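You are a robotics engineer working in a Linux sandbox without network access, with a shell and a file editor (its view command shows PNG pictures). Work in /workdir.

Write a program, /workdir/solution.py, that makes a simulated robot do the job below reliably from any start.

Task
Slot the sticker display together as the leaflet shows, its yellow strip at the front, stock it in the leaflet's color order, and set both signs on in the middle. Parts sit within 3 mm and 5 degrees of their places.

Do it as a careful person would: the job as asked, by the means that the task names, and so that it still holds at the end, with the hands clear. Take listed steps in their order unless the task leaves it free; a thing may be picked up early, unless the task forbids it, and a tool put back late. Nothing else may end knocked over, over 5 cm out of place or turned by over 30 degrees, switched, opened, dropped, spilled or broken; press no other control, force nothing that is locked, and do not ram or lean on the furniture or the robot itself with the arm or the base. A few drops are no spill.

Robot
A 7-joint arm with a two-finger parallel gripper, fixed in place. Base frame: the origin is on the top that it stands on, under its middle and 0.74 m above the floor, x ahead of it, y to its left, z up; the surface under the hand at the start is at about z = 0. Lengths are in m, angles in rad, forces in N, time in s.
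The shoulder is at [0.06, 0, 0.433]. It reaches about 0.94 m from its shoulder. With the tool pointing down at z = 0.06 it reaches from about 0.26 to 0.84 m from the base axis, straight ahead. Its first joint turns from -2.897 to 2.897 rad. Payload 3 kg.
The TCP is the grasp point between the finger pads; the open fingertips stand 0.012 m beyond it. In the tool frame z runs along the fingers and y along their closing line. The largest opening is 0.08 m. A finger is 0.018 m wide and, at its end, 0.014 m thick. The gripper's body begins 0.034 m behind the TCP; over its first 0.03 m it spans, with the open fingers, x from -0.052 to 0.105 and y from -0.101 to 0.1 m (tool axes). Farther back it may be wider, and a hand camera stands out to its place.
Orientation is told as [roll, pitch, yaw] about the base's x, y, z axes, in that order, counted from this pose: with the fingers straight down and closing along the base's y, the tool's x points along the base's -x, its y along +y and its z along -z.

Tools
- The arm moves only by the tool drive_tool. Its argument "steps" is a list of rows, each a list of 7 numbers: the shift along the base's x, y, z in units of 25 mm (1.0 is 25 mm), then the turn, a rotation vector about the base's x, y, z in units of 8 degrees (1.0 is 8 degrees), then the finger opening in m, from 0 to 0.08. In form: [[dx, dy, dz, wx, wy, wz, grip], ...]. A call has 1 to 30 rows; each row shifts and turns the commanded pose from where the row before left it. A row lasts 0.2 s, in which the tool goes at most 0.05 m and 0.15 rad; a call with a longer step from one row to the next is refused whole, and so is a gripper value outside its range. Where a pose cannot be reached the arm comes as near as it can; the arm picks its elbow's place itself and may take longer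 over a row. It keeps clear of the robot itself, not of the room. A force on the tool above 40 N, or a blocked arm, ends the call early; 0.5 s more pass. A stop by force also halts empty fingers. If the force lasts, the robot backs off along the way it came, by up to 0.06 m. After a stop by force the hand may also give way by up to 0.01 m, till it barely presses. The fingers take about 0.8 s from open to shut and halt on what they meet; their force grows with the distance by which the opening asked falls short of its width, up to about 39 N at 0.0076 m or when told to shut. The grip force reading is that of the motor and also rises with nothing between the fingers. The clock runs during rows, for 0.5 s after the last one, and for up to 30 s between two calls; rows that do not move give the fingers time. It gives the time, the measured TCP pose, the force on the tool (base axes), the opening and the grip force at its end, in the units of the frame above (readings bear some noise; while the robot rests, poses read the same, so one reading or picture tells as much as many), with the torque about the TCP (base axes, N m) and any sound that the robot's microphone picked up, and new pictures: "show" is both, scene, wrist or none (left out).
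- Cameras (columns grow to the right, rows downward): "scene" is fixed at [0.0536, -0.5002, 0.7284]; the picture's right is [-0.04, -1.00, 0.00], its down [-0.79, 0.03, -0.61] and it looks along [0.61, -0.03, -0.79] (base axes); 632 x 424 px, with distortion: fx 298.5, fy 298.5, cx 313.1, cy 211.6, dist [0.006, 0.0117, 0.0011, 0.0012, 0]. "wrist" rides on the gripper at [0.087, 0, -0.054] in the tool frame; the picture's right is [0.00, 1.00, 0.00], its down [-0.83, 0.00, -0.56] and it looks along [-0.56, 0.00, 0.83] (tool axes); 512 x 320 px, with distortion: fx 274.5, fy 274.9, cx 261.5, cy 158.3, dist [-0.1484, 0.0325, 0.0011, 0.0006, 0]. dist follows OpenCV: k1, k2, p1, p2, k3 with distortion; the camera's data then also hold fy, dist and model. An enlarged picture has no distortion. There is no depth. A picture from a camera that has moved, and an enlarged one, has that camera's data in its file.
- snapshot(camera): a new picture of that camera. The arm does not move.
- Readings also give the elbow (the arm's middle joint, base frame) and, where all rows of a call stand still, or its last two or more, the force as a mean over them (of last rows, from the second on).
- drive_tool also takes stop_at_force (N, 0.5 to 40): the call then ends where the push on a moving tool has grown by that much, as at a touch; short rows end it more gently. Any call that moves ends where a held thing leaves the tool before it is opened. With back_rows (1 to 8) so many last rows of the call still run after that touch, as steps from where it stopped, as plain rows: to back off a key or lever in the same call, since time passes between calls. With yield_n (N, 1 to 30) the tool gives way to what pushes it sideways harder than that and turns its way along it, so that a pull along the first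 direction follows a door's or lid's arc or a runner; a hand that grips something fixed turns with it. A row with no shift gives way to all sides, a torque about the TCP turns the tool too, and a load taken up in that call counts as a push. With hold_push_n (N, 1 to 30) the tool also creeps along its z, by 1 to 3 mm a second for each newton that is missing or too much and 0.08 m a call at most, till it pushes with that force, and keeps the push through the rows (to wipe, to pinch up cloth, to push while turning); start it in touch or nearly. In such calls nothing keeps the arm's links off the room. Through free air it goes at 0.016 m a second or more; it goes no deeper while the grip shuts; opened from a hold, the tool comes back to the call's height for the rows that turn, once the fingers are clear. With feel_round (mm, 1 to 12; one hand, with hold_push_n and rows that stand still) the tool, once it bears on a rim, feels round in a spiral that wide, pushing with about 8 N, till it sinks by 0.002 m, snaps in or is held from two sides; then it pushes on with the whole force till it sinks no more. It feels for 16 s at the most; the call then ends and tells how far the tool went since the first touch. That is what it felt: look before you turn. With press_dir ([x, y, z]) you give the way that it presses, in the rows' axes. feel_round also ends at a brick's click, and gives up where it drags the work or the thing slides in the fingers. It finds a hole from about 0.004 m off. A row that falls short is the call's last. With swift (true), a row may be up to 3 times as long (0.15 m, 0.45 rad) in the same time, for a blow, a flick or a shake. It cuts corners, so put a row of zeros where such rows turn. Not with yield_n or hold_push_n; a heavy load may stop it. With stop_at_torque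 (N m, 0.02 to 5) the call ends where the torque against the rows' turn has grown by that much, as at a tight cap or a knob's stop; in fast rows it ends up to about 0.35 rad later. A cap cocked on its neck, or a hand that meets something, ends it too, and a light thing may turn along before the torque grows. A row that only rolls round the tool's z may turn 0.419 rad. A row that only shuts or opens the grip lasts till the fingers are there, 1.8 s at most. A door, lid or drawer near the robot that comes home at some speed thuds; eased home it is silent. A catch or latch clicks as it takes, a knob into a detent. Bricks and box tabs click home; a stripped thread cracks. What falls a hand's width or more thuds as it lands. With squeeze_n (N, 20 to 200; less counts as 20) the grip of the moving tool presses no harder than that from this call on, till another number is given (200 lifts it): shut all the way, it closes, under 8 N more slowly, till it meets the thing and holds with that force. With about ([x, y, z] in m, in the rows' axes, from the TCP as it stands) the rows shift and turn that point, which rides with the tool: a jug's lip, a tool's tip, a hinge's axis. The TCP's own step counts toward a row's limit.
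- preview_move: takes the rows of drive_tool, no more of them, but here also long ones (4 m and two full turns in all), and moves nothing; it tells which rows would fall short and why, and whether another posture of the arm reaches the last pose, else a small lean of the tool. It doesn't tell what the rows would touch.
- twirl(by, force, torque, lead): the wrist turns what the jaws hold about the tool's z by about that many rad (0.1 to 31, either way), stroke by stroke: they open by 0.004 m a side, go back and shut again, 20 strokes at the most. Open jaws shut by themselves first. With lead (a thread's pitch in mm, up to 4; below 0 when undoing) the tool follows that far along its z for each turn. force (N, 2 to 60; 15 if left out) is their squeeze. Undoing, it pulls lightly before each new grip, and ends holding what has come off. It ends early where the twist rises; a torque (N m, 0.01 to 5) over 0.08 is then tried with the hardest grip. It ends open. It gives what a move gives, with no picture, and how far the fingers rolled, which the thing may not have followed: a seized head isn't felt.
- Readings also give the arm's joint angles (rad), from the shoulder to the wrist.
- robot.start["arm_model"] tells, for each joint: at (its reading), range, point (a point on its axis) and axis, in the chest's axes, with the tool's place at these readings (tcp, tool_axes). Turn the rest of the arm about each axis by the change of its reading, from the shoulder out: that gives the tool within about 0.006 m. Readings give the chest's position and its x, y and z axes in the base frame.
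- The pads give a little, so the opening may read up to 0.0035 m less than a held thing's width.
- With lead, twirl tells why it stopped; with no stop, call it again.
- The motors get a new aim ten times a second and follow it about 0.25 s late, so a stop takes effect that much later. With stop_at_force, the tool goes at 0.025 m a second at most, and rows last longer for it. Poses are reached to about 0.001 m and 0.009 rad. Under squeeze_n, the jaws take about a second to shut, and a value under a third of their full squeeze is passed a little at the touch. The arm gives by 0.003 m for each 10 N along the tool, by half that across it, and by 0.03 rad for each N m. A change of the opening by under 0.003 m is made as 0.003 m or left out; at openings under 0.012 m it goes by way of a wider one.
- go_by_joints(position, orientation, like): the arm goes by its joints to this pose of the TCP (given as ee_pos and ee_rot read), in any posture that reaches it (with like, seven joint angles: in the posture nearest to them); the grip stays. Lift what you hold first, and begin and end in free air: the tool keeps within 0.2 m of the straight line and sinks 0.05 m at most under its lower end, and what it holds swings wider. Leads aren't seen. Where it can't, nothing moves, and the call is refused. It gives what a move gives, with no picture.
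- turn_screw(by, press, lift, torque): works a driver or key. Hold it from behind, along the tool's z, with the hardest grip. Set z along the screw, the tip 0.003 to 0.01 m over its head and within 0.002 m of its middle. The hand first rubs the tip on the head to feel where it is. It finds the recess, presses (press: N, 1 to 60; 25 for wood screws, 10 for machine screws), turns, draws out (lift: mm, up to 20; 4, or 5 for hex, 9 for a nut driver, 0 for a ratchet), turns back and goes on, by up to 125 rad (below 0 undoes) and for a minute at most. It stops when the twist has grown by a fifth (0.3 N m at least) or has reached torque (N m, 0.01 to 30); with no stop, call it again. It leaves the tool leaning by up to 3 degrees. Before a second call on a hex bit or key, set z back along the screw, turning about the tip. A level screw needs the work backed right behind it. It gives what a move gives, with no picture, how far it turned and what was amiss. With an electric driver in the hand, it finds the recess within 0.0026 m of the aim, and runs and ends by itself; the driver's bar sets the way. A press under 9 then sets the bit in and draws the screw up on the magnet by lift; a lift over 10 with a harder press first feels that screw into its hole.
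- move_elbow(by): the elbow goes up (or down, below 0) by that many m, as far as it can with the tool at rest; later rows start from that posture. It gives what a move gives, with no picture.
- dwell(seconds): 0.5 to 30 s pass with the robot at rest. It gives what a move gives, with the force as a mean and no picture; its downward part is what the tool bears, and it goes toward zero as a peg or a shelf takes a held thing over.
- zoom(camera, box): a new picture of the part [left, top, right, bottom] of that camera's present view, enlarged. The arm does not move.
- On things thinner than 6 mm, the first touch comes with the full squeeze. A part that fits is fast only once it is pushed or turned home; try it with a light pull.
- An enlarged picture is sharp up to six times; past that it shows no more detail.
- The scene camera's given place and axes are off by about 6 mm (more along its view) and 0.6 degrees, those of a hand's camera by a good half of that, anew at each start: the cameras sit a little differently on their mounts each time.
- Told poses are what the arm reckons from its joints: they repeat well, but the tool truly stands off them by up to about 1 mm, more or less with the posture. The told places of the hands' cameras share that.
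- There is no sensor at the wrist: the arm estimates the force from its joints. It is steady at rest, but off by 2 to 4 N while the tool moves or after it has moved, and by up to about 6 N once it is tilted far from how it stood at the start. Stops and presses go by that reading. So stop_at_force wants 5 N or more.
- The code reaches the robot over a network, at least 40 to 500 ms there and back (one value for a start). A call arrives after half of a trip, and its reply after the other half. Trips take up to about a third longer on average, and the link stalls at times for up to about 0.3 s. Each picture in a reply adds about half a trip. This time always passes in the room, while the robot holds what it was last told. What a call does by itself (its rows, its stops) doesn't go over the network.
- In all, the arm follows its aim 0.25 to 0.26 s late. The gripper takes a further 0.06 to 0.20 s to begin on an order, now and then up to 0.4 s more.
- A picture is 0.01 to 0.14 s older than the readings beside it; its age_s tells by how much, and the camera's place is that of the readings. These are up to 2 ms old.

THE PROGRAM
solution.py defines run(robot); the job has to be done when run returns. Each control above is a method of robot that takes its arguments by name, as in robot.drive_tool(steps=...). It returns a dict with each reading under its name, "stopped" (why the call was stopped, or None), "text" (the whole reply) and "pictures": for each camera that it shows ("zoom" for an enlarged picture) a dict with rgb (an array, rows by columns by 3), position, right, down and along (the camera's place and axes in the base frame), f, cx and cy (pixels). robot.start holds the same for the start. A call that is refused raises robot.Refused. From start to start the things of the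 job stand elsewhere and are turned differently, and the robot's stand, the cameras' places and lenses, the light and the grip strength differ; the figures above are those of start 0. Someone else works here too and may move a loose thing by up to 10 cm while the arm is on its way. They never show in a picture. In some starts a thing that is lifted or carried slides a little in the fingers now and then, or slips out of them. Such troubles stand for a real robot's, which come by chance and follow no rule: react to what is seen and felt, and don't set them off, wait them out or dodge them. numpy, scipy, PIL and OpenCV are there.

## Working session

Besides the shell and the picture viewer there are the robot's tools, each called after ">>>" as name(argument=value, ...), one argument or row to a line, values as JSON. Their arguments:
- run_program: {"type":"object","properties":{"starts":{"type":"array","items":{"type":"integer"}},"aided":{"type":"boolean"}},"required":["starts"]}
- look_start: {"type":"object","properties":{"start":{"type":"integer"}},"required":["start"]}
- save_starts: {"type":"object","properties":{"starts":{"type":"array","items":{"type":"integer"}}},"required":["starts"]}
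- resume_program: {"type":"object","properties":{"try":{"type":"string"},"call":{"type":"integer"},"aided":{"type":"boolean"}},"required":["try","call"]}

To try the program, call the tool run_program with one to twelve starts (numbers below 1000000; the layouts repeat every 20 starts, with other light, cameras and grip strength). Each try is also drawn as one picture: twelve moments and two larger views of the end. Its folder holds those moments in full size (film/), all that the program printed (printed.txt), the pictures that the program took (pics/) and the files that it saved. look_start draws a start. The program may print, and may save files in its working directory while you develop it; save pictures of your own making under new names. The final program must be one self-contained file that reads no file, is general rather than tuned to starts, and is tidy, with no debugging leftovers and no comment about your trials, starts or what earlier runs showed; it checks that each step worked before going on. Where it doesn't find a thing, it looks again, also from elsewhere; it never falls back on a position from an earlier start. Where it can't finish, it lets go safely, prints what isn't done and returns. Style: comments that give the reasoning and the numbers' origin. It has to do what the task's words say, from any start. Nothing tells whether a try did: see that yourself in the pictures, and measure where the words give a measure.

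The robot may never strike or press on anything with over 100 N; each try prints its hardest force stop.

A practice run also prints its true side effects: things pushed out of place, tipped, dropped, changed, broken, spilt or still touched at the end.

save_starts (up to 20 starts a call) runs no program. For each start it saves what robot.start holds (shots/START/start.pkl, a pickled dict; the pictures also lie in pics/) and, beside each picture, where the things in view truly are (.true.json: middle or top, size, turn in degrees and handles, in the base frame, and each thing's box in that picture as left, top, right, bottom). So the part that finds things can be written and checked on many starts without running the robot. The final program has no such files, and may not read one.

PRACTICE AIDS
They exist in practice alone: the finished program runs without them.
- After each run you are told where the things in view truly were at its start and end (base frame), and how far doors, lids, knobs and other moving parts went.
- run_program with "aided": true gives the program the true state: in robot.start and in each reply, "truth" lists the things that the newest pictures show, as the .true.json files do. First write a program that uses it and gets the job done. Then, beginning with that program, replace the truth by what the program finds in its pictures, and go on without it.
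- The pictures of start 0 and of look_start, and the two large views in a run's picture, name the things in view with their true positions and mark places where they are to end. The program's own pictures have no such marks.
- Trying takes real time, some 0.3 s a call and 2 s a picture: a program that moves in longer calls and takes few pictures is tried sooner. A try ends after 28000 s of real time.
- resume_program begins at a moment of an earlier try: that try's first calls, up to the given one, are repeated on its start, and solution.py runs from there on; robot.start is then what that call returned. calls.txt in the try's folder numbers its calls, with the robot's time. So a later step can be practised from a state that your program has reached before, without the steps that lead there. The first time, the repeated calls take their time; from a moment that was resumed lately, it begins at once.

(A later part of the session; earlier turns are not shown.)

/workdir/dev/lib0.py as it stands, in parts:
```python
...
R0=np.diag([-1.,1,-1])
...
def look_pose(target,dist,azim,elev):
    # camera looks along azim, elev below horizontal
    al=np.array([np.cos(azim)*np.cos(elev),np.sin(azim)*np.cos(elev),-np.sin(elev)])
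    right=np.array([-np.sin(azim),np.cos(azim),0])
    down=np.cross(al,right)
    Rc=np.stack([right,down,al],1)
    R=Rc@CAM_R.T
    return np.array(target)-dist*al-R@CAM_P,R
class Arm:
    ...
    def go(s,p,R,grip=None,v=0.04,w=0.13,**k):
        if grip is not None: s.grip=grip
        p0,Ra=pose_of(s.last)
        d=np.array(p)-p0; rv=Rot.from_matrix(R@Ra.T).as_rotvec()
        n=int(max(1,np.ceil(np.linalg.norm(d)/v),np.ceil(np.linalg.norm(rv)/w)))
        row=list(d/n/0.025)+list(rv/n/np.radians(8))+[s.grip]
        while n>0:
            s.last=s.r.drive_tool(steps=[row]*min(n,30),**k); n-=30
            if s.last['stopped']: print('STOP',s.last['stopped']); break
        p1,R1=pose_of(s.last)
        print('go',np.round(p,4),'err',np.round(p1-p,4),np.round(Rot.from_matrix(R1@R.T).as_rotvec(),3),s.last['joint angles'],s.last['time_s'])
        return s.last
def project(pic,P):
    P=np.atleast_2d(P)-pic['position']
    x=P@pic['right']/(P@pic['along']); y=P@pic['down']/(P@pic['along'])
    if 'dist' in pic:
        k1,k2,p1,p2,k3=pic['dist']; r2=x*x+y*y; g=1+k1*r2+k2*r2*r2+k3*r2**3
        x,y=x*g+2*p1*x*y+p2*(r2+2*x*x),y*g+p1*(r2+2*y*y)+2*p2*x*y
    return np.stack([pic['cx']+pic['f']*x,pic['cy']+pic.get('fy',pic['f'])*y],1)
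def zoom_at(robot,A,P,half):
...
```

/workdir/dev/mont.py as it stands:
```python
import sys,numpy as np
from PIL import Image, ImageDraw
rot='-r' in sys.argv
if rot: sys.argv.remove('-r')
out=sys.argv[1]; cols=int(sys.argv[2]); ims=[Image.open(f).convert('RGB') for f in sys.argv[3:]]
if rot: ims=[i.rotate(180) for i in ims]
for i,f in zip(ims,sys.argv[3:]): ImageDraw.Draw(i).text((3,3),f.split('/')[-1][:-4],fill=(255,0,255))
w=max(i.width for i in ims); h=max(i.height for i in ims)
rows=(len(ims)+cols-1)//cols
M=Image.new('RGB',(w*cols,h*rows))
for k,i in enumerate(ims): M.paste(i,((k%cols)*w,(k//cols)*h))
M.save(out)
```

View /workdir/v/a.png

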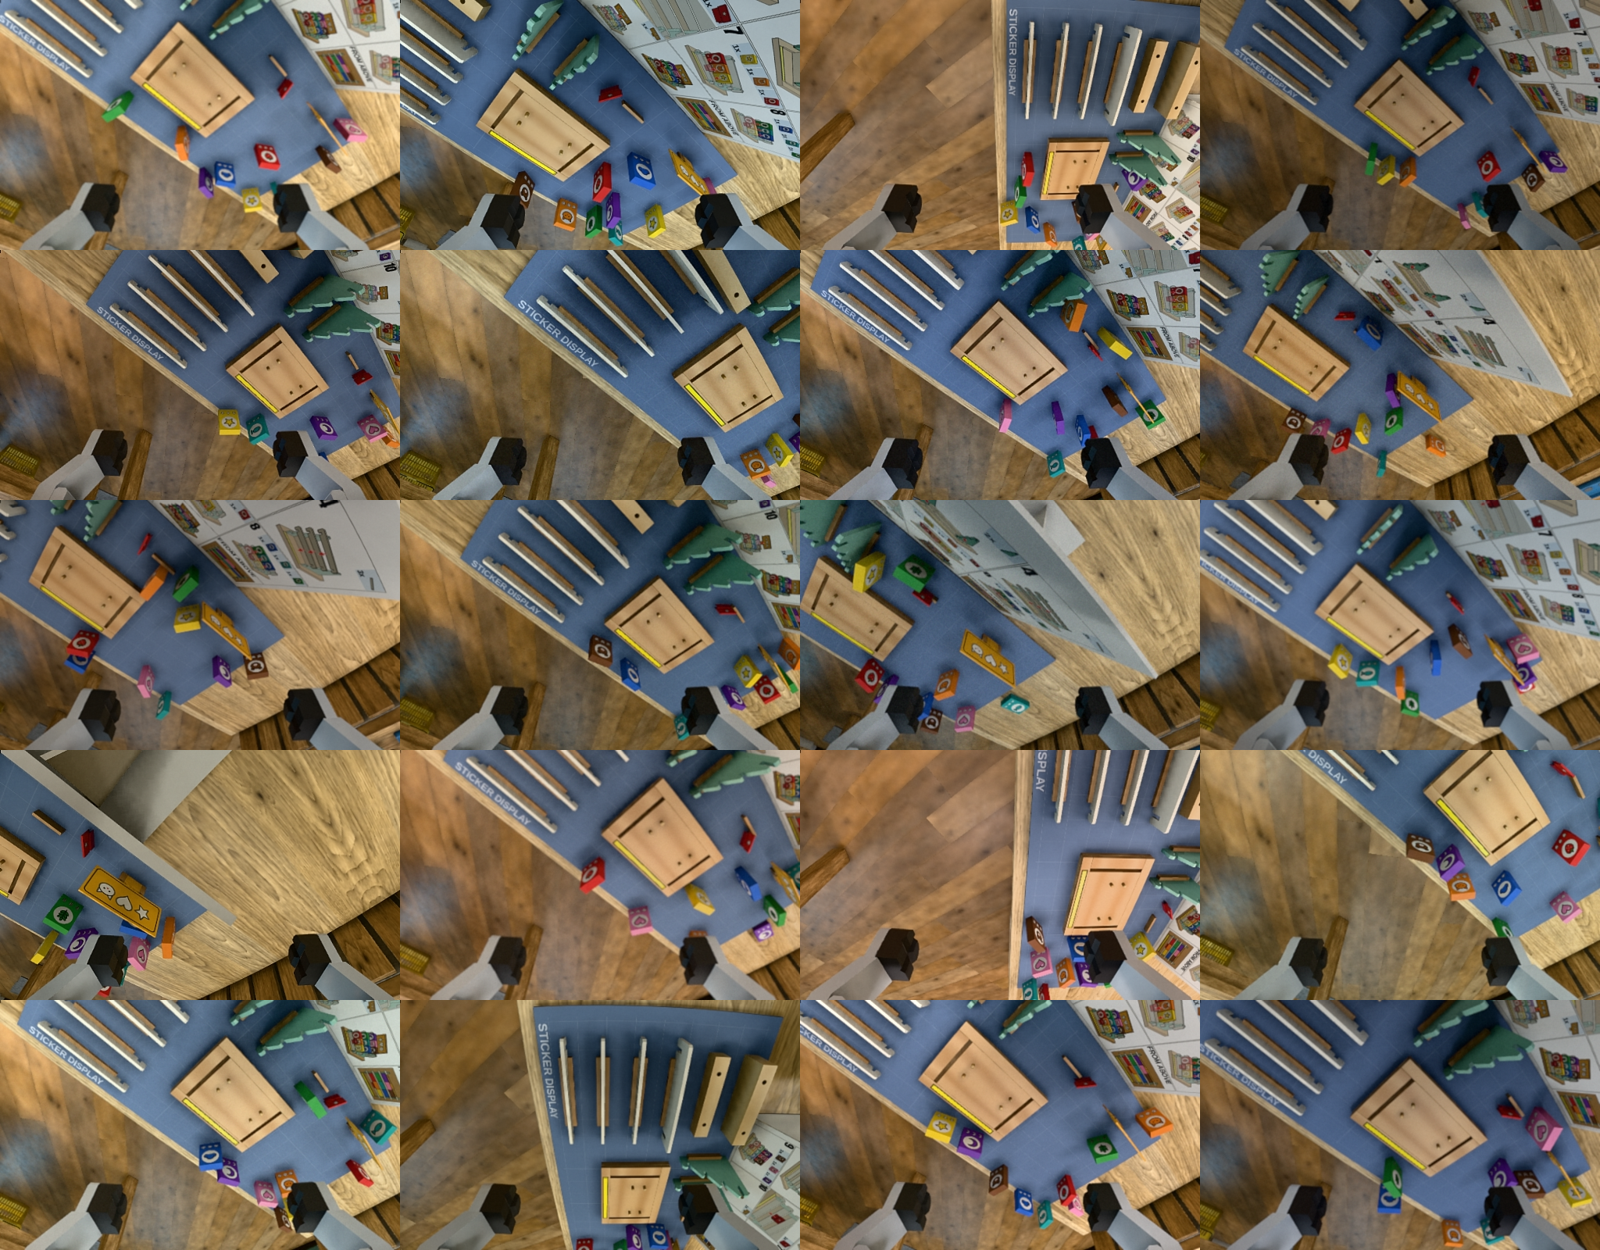

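```bash
cd /workdir; python3 -c "
import json,numpy as np
for s in range(20):
    t={}
    for c in ['scene','wrist']:
        for x in json.load(open(f'shots/{s}/pics/000_{c}.true.json'))['things']:
            t[(x['name'],tuple(x['centre']))]=x
    for x in t.values():
        if x['tilt']!=0 or x['foot_top_z'][0]!=0.009: print(s,x)
    print(s,'max r',max(round(np.hypot(*x['centre'][:2]),3) for x in t.values()),end='; ')
"; python3 dev/mont.py v/a.png 3 $(ls runs/005_start11/pics/*zoom*.png) $(ls runs/005_start11/pics/*wrist*.png | sed -n 3p)
```

```text
0 max r 0.878; 1 max r 0.913; 2 max r 0.883; 3 max r 0.91; 4 max r 0.913; 5 max r 0.858; 6 max r 0.894; 7 {'name': 'orange sticker box', 'centre': [0.845, 0.336, 0.023], 'size': [0.046, 0.017, 0.064], 'yaw': 51.0, 'tilt': 90, 'foot_top_z': [0.0, 0.046], 'box': [287, 235, 315, 266]}
7 max r 0.924; 8 max r 0.887; 9 max r 0.889; 10 {'name': 'teal sticker box', 'centre': [0.843, 0.192, 0.009], 'size': [0.046, 0.017, 0.064], 'yaw': 143.0, 'tilt': 90, 'foot_top_z': [0.0, 0.017], 'box': [257, 247, 294, 275]}
10 max r 0.865; 11 {'name': 'red sticker box', 'centre': [0.838, 0.256, 0.009], 'size': [0.046, 0.017, 0.064], 'yaw': -56.0, 'tilt': 90, 'foot_top_z': [0.0, 0.017], 'box': [399, 227, 430, 249]}
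11 max r 0.876; 12 max r 0.913; 13 {'name': 'purple sticker box', 'centre': [0.819, 0.202, 0.009], 'size': [0.046, 0.017, 0.064], 'yaw': -51.0, 'tilt': 90, 'foot_top_z': [0.0, 0.017], 'box': [449, 216, 480, 246]}
13 max r 0.844; 14 max r 0.925; 15 max r 0.867; 16 max r 0.865; 17 max r 0.849; 18 max r 0.923; 19 max r 0.872; 
```

View /workdir/v/a.png

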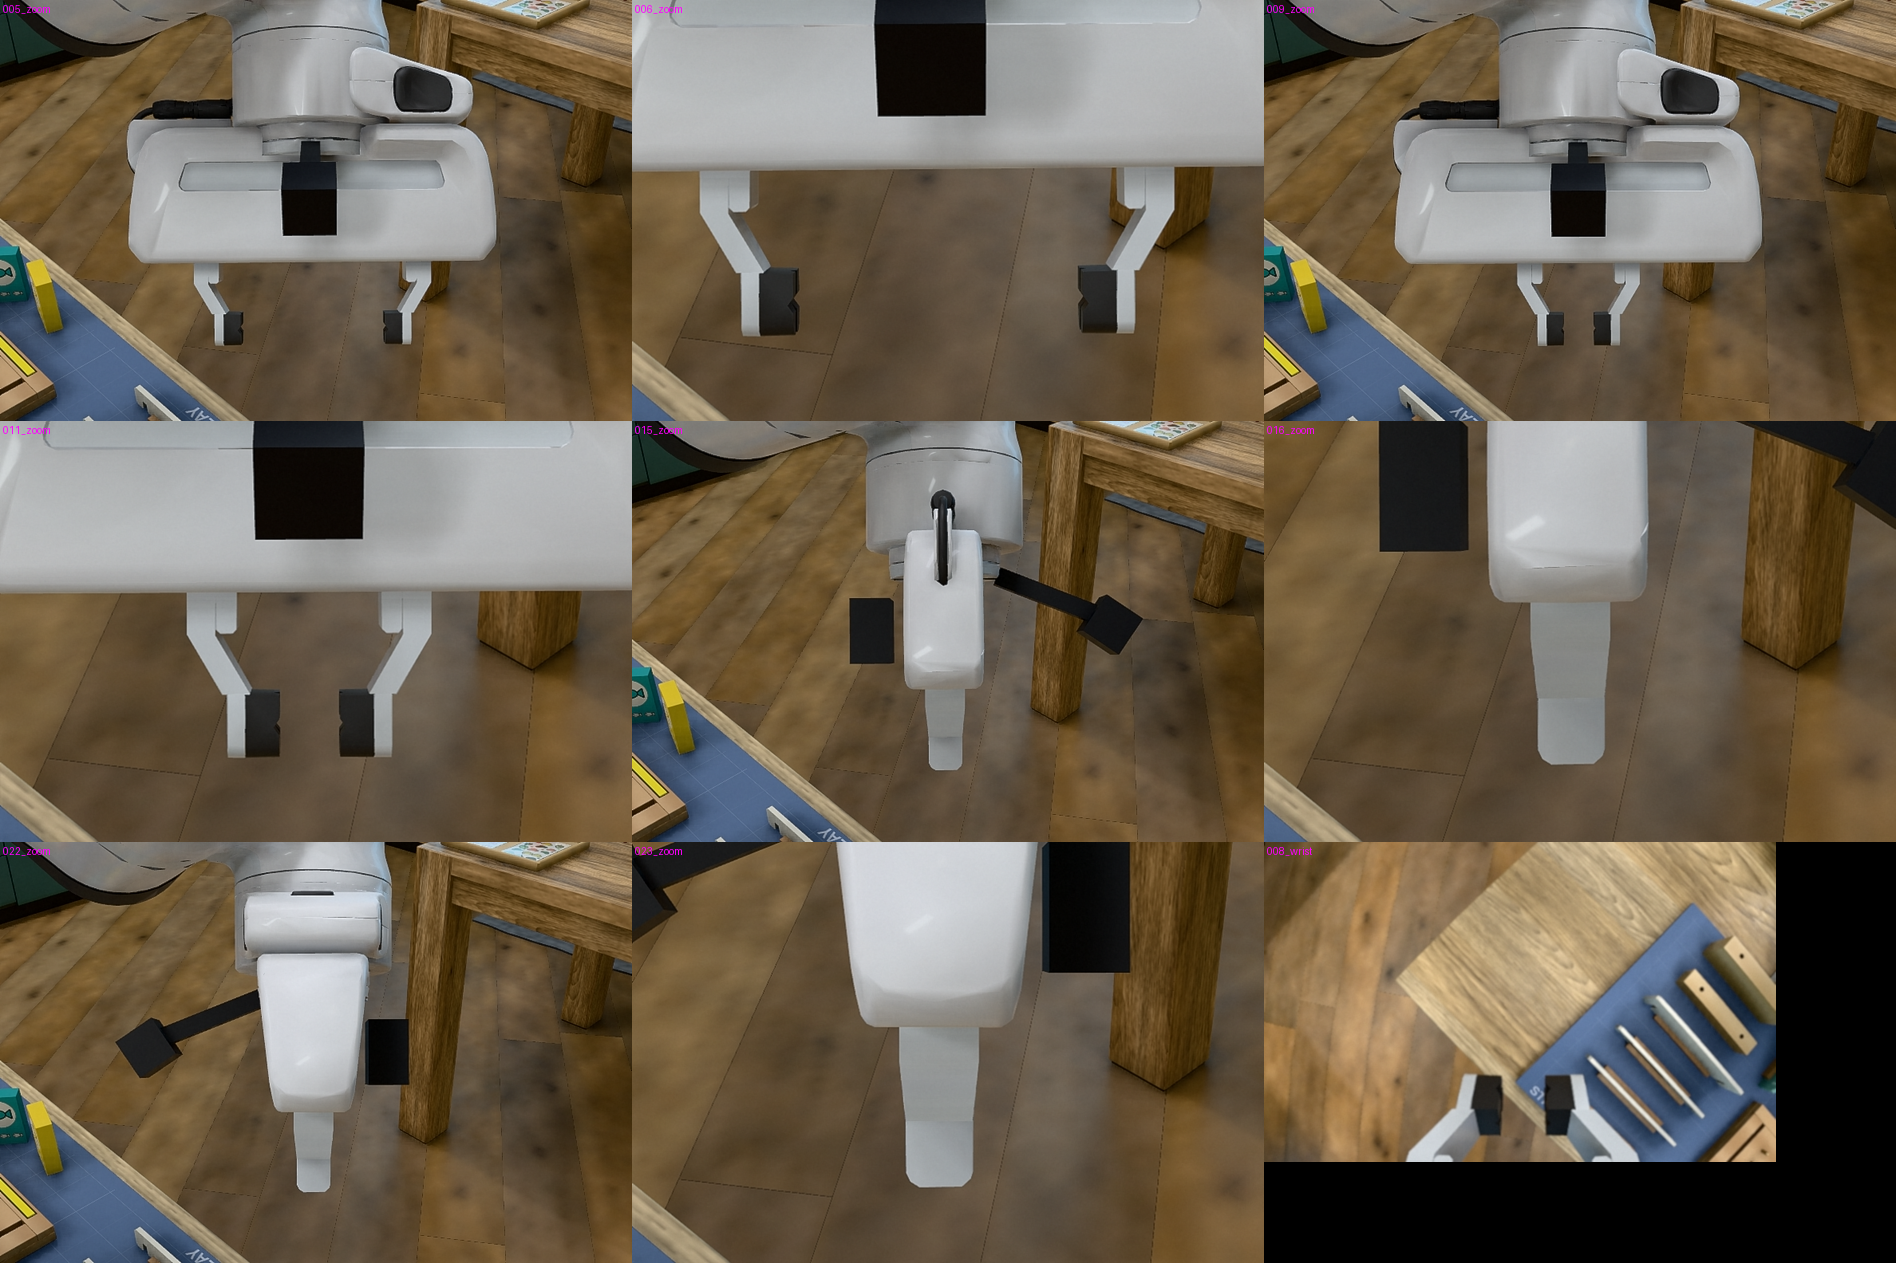

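```bash
cd /workdir; cat > dev/util.py <<'EOF'
import numpy as np, cv2, json, glob, pickle
from PIL import Image
def load(run,n):
    f=glob.glob(f'/workdir/runs/{run}*/pics/{n:03d}_*.png')
    f=[x for x in f if 'scene' not in x][0]
    d=json.load(open(f[:-4]+'.json'))
    d={k:(np.array(v) if isinstance(v,list) else v) for k,v in d.items()}
    d['rgb']=np.array(Image.open(f).convert('RGB'))
    return d
def proj(pic,P):
    P=np.asarray(P)-pic['position']
    z=P@pic['along']
    return np.stack([pic['cx']+pic['f']*(P@pic['right'])/z,pic['cy']+pic['f']*(P@pic['down'])/z],-1)
def rectify(pic,o,ex,ey,xr,yr,s=8,grid=10):
    # plane o + x ex + y ey (mm ranges), y up
    xs=np.arange(xr[0]*s,xr[1]*s)/s; ys=np.arange(yr[1]*s,yr[0]*s,-1)/s
    X,Y=np.meshgrid(xs,ys)
    P=np.array(o)+X[...,None]*np.array(ex)/1000+Y[...,None]*np.array(ey)/1000
    uv=proj(pic,P).astype(np.float32)
    im=cv2.remap(pic['rgb'],uv[...,0],uv[...,1],cv2.INTER_CUBIC)
    if grid:
        ov=im.copy()
        for x in range(int(np.ceil(xr[0]/grid))*grid,int(xr[1]),grid):
            c=int((x-xr[0])*s); cv2.line(ov,(c,0),(c,im.shape[0]),(255,0,255),1); cv2.putText(im,str(x),(c+2,12),0,0.4,(255,255,0),1)
        for y in range(int(np.ceil(yr[0]/grid))*grid,int(yr[1]),grid):
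            r=int((yr[1]-y)*s); cv2.line(ov,(0,r),(im.shape[1],r),(255,0,255),1); cv2.putText(im,str(y),(2,r-2),0,0.4,(255,255,0),1)
        im=cv2.addWeighted(im,0.7,ov,0.3,0)
    return im
def save(name,ims,cols=1):
    if not isinstance(ims,list): ims=[ims]
    h=max(i.shape[0] for i in ims); w=max(i.shape[1] for i in ims); rows=(len(ims)+cols-1)//cols
    M=np.zeros((h*rows,w*cols,3),np.uint8)
    for k,i in enumerate(ims): M[(k//cols)*h:(k//cols)*h+i.shape[0],(k%cols)*w:(k%cols)*w+i.shape[1]]=i
    Image.fromarray(M).save('/workdir/v/'+name+'.png')
EOF
cat > dev/ex1.py <<'EOF'
def run(robot):
    A=Arm(robot); out=[]
    A.go([0.45,-0.3,0.3],R0)
    # small-step behaviour
    for k in range(14):
        row=[0.012 if k<8 else 0,0,0,0,0,0.01 if k<8 else 0,0.08]
        r=robot.drive_tool(steps=[row]); print(r['ee_pos'],r['ee_rot'],r['contact_force'],r['time_s'])
    A.last=r
    for tgt,az,el,d,pts,half in (([0.49,-0.275,0.02],90,80,0.26,[[0.49,-0.275,0.02]],0.125),
                            ([0.49,-0.275,0.02],90,50,0.24,[[0.49,-0.275,0.02],[0.42,-0.3,0.02]],0.125),
                            ([0.49,-0.275,0.02],0,56,0.24,[[0.49,-0.275,0.02]],0.125),
                            ([0.49,-0.275,0.02],-90,70,0.26,[[0.49,-0.275,0.02]],0.125),
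                            ([0.49,-0.275,0.02],180,62,0.26,[[0.49,-0.275,0.02]],0.125),
                            ([0.39,-0.148,0.06],10,35,0.24,[[0.39,-0.148,0.06],[0.455,-0.148,0.06]],0.10),
                            ([0.25,-0.15,0.03],90,75,0.26,[[0.25,-0.15,0.03]],0.10),
                            ([0.25,-0.3,0.03],90,45,0.26,[[0.25,-0.24,0.03],[0.25,-0.405,0.02]],0.11),
                            ):
        p,R=look_pose(tgt,d,np.radians(az),np.radians(el))
        if az==180: A.go([0.49,-0.3,0.3],R0); A.go([0.49,-0.3,0.3],Rot.from_euler('z',1.6).as_matrix()@R0)
        if az==10: A.go([0.49,-0.3,0.3],Rot.from_euler('z',1.6).as_matrix()@R0)
        A.go([p[0],p[1],0.3],R)
        A.go(p,R)
        for P in pts: zoom_at(robot,A,P,half)
        A.go([p[0],p[1],0.3],R)
EOF
sed -i "s/        print('go'/        if 0: print('go'/" dev/lib0.py; cat dev/lib0.py dev/ex1.py > solution.py
```

```text
(no output)
```

>>> run_program(
  starts=[2],
)

```text
start 2: the program ran to its end; ended at 76 s after 53 calls; force stops 0; side effects: none; picture: runs/006_start2/film.png
truly, at the start (base frame, m): low step middle [0.25, -0.18, 0.021], turned 0.0 degrees; high step middle [0.25, -0.12, 0.033], turned 0.0 degrees; stepped side middle [0.39, -0.148, 0.06], turned 0.0 degrees; stepped side middle [0.455, -0.148, 0.06], turned 0.0 degrees; slotted rail middle [0.25, -0.405, 0.02], turned 0.0 degrees; slotted rail middle [0.25, -0.35, 0.02], turned 0.0 degrees; slotted rail middle [0.25, -0.295, 0.02], turned 0.0 degrees; back panel middle [0.25, -0.24, 0.032], turned 0.0 degrees; red sticker box middle [0.464, -0.398, 0.041], turned 173.0 degrees; orange sticker box middle [0.763, -0.307, 0.041], turned 38.0 degrees; yellow sticker box middle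 [0.637, -0.438, 0.041], turned 118.0 degrees; green sticker box middle [0.544, -0.411, 0.041], turned 168.0 degrees; teal sticker box middle [0.863, -0.188, 0.041], turned 152.0 degrees; blue sticker box middle [0.674, -0.37, 0.041], turned -143.0 degrees; purple sticker box middle [0.495, -0.129, 0.041], turned 161.0 degrees; pink sticker box middle [0.73, -0.183, 0.041], turned -18.0 degrees
truly, at the end (base frame, m): low step middle [0.25, -0.18, 0.021], turned 0.0 degrees; high step middle [0.25, -0.12, 0.033], turned 0.0 degrees; stepped side middle [0.39, -0.148, 0.06], turned 0.0 degrees; stepped side middle [0.455, -0.148, 0.06], turned 0.0 degrees; slotted rail middle [0.25, -0.405, 0.02], turned 0.0 degrees; slotted rail middle [0.25, -0.35, 0.02], turned 0.0 degrees; slotted rail middle [0.25, -0.295, 0.02], turned 0.0 degrees; back panel middle [0.25, -0.24, 0.032], turned 0.0 degrees; red sticker box middle [0.464, -0.398, 0.041], turned 173.0 degrees; orange sticker box middle [0.763, -0.307, 0.041], turned 38.0 degrees; yellow sticker box middle [0.637, -0.438, 0.041], turned 118.0 degrees; green sticker box middle [0.544, -0.411, 0.041], turned 168.0 degrees; teal sticker box middle [0.863, -0.188, 0.041], turned 152.0 degrees; blue sticker box middle [0.674, -0.37, 0.041], turned -143.0 degrees; purple sticker box middle [0.495, -0.129, 0.041], turned 161.0 degrees; pink sticker box middle [0.73, -0.183, 0.041], turned -18.0 degrees
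[0.45, -0.3002, 0.3007] [0.0, 0.0, 0.004] [-0.7, 0.5, -0.5] 4.7
[0.4499, -0.3002, 0.3007] [0.0, 0.0, 0.004] [-0.7, 0.6, -0.5] 5.7
[0.4499, -0.3002, 0.3007] [0.0, 0.0, 0.004] [-0.7, 0.6, -0.5] 6.7
[0.4508, -0.2998, 0.3006] [0.0, 0.0, 0.004] [-0.7, 0.0, 0.2] 7.6
[0.4507, -0.2998, 0.3006] [0.0, 0.0, 0.004] [-0.7, 0.1, 0.1] 8.6
[0.4513, -0.3007, 0.3007] [0.0, 0.0, 0.004] [-1.4, 0.3, 1.2] 9.6
[0.4521, -0.3, 0.3007] [0.0, 0.0, 0.004] [-0.6, 1.1, 2.6] 10.5
[0.452, -0.3001, 0.3006] [0.0, 0.0, 0.012] [-1.1, -0.1, 1.6] 11.5
[0.452, -0.3001, 0.3006] [0.0, 0.0, 0.012] [-1.1, 0.0, 1.6] 12.4
[0.452, -0.3001, 0.3006] [0.0, 0.0, 0.012] [-1.1, 0.0, 1.6] 13.4
[0.452, -0.3001, 0.3006] [0.0, 0.0, 0.012] [-1.1, 0.0, 1.7] 14.4
[0.452, -0.3001, 0.3006] [0.0, 0.0, 0.012] [-1.1, 0.0, 1.7] 15.3
[0.452, -0.3001, 0.3006] [0.0, 0.0, 0.012] [-1.2, 0.0, 1.6] 16.3
[0.452, -0.3001, 0.3006] [0.0, 0.0, 0.012] [-1.1, 0.0, 1.6] 17.2
```

```bash
cd /workdir; ls runs/006_start2/pics/*.png | xargs -n1 basename | tr '\n' ' '; python3 dev/mont.py -r v/a.png 4 $(ls runs/006_start2/pics/*zoom*.png)
```

```text
000_scene.png 000_wrist.png 021_zoom.png 026_zoom.png 027_zoom.png 033_zoom.png 038_zoom.png 046_zoom.png 052_zoom.png 053_zoom.png 058_zoom.png 063_zoom.png 064_zoom.png 
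```

View /workdir/v/a.png

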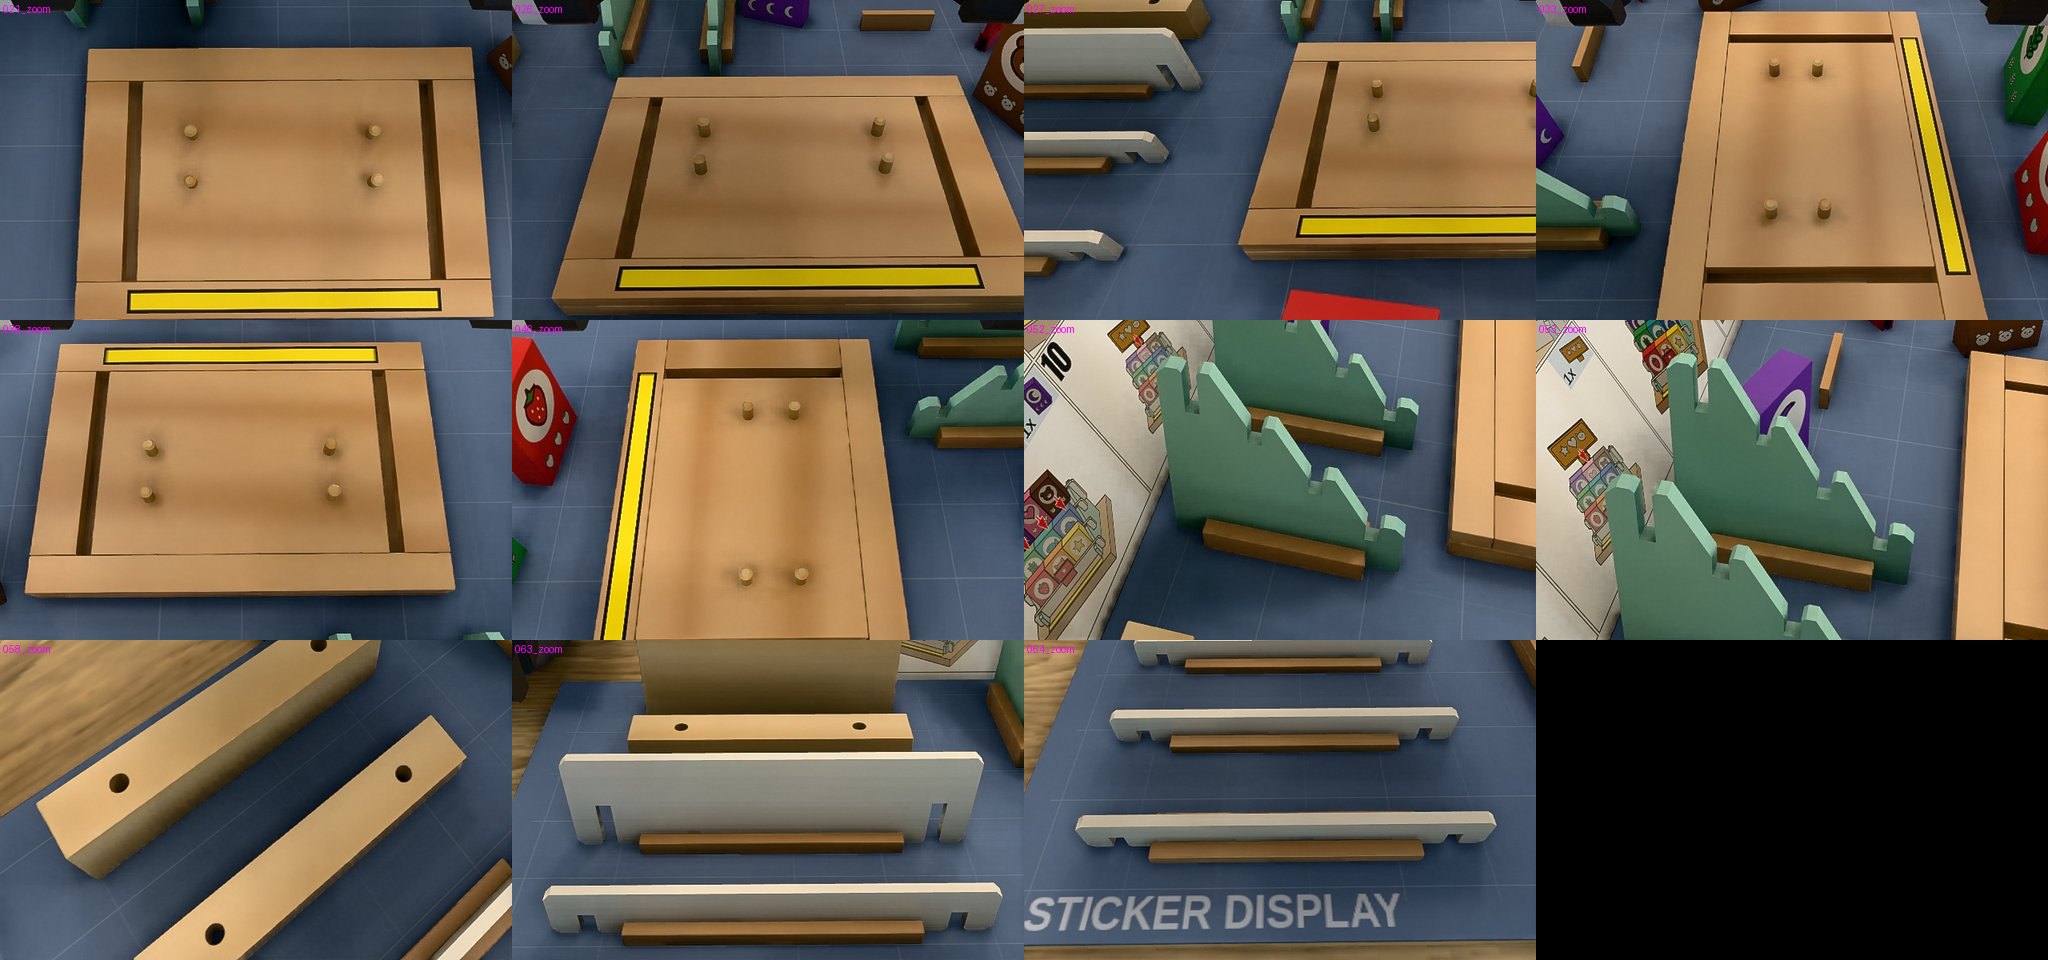

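```bash
cd /workdir; cat > /tmp/a.py <<'EOF'
import sys; sys.path.insert(0,'/workdir/dev')
from util import *
a=rectify(load('006',21),[0.49,-0.275,0.025],[1,0,0],[0,1,0],(-112,112),(-85,75),s=4)
b=rectify(load('006',52),[0.387,-0.148,0.009],[0,1,0],[0,0,1],(-56,56),(-5,108),s=6)
c=rectify(load('004',22),[0.25,-0.2425,0.009],[1,0,0],[0,0,1],(-95,-45),(-5,52),s=10,grid=5)
d=rectify(load('004',19),[0.25,-0.4075,0.009],[1,0,0],[0,0,1],(-95,-45),(-5,32),s=10,grid=5)
save('a',[a,b,c,d],2)
EOF
python3 /tmp/a.py
```

```text
(no output)
```

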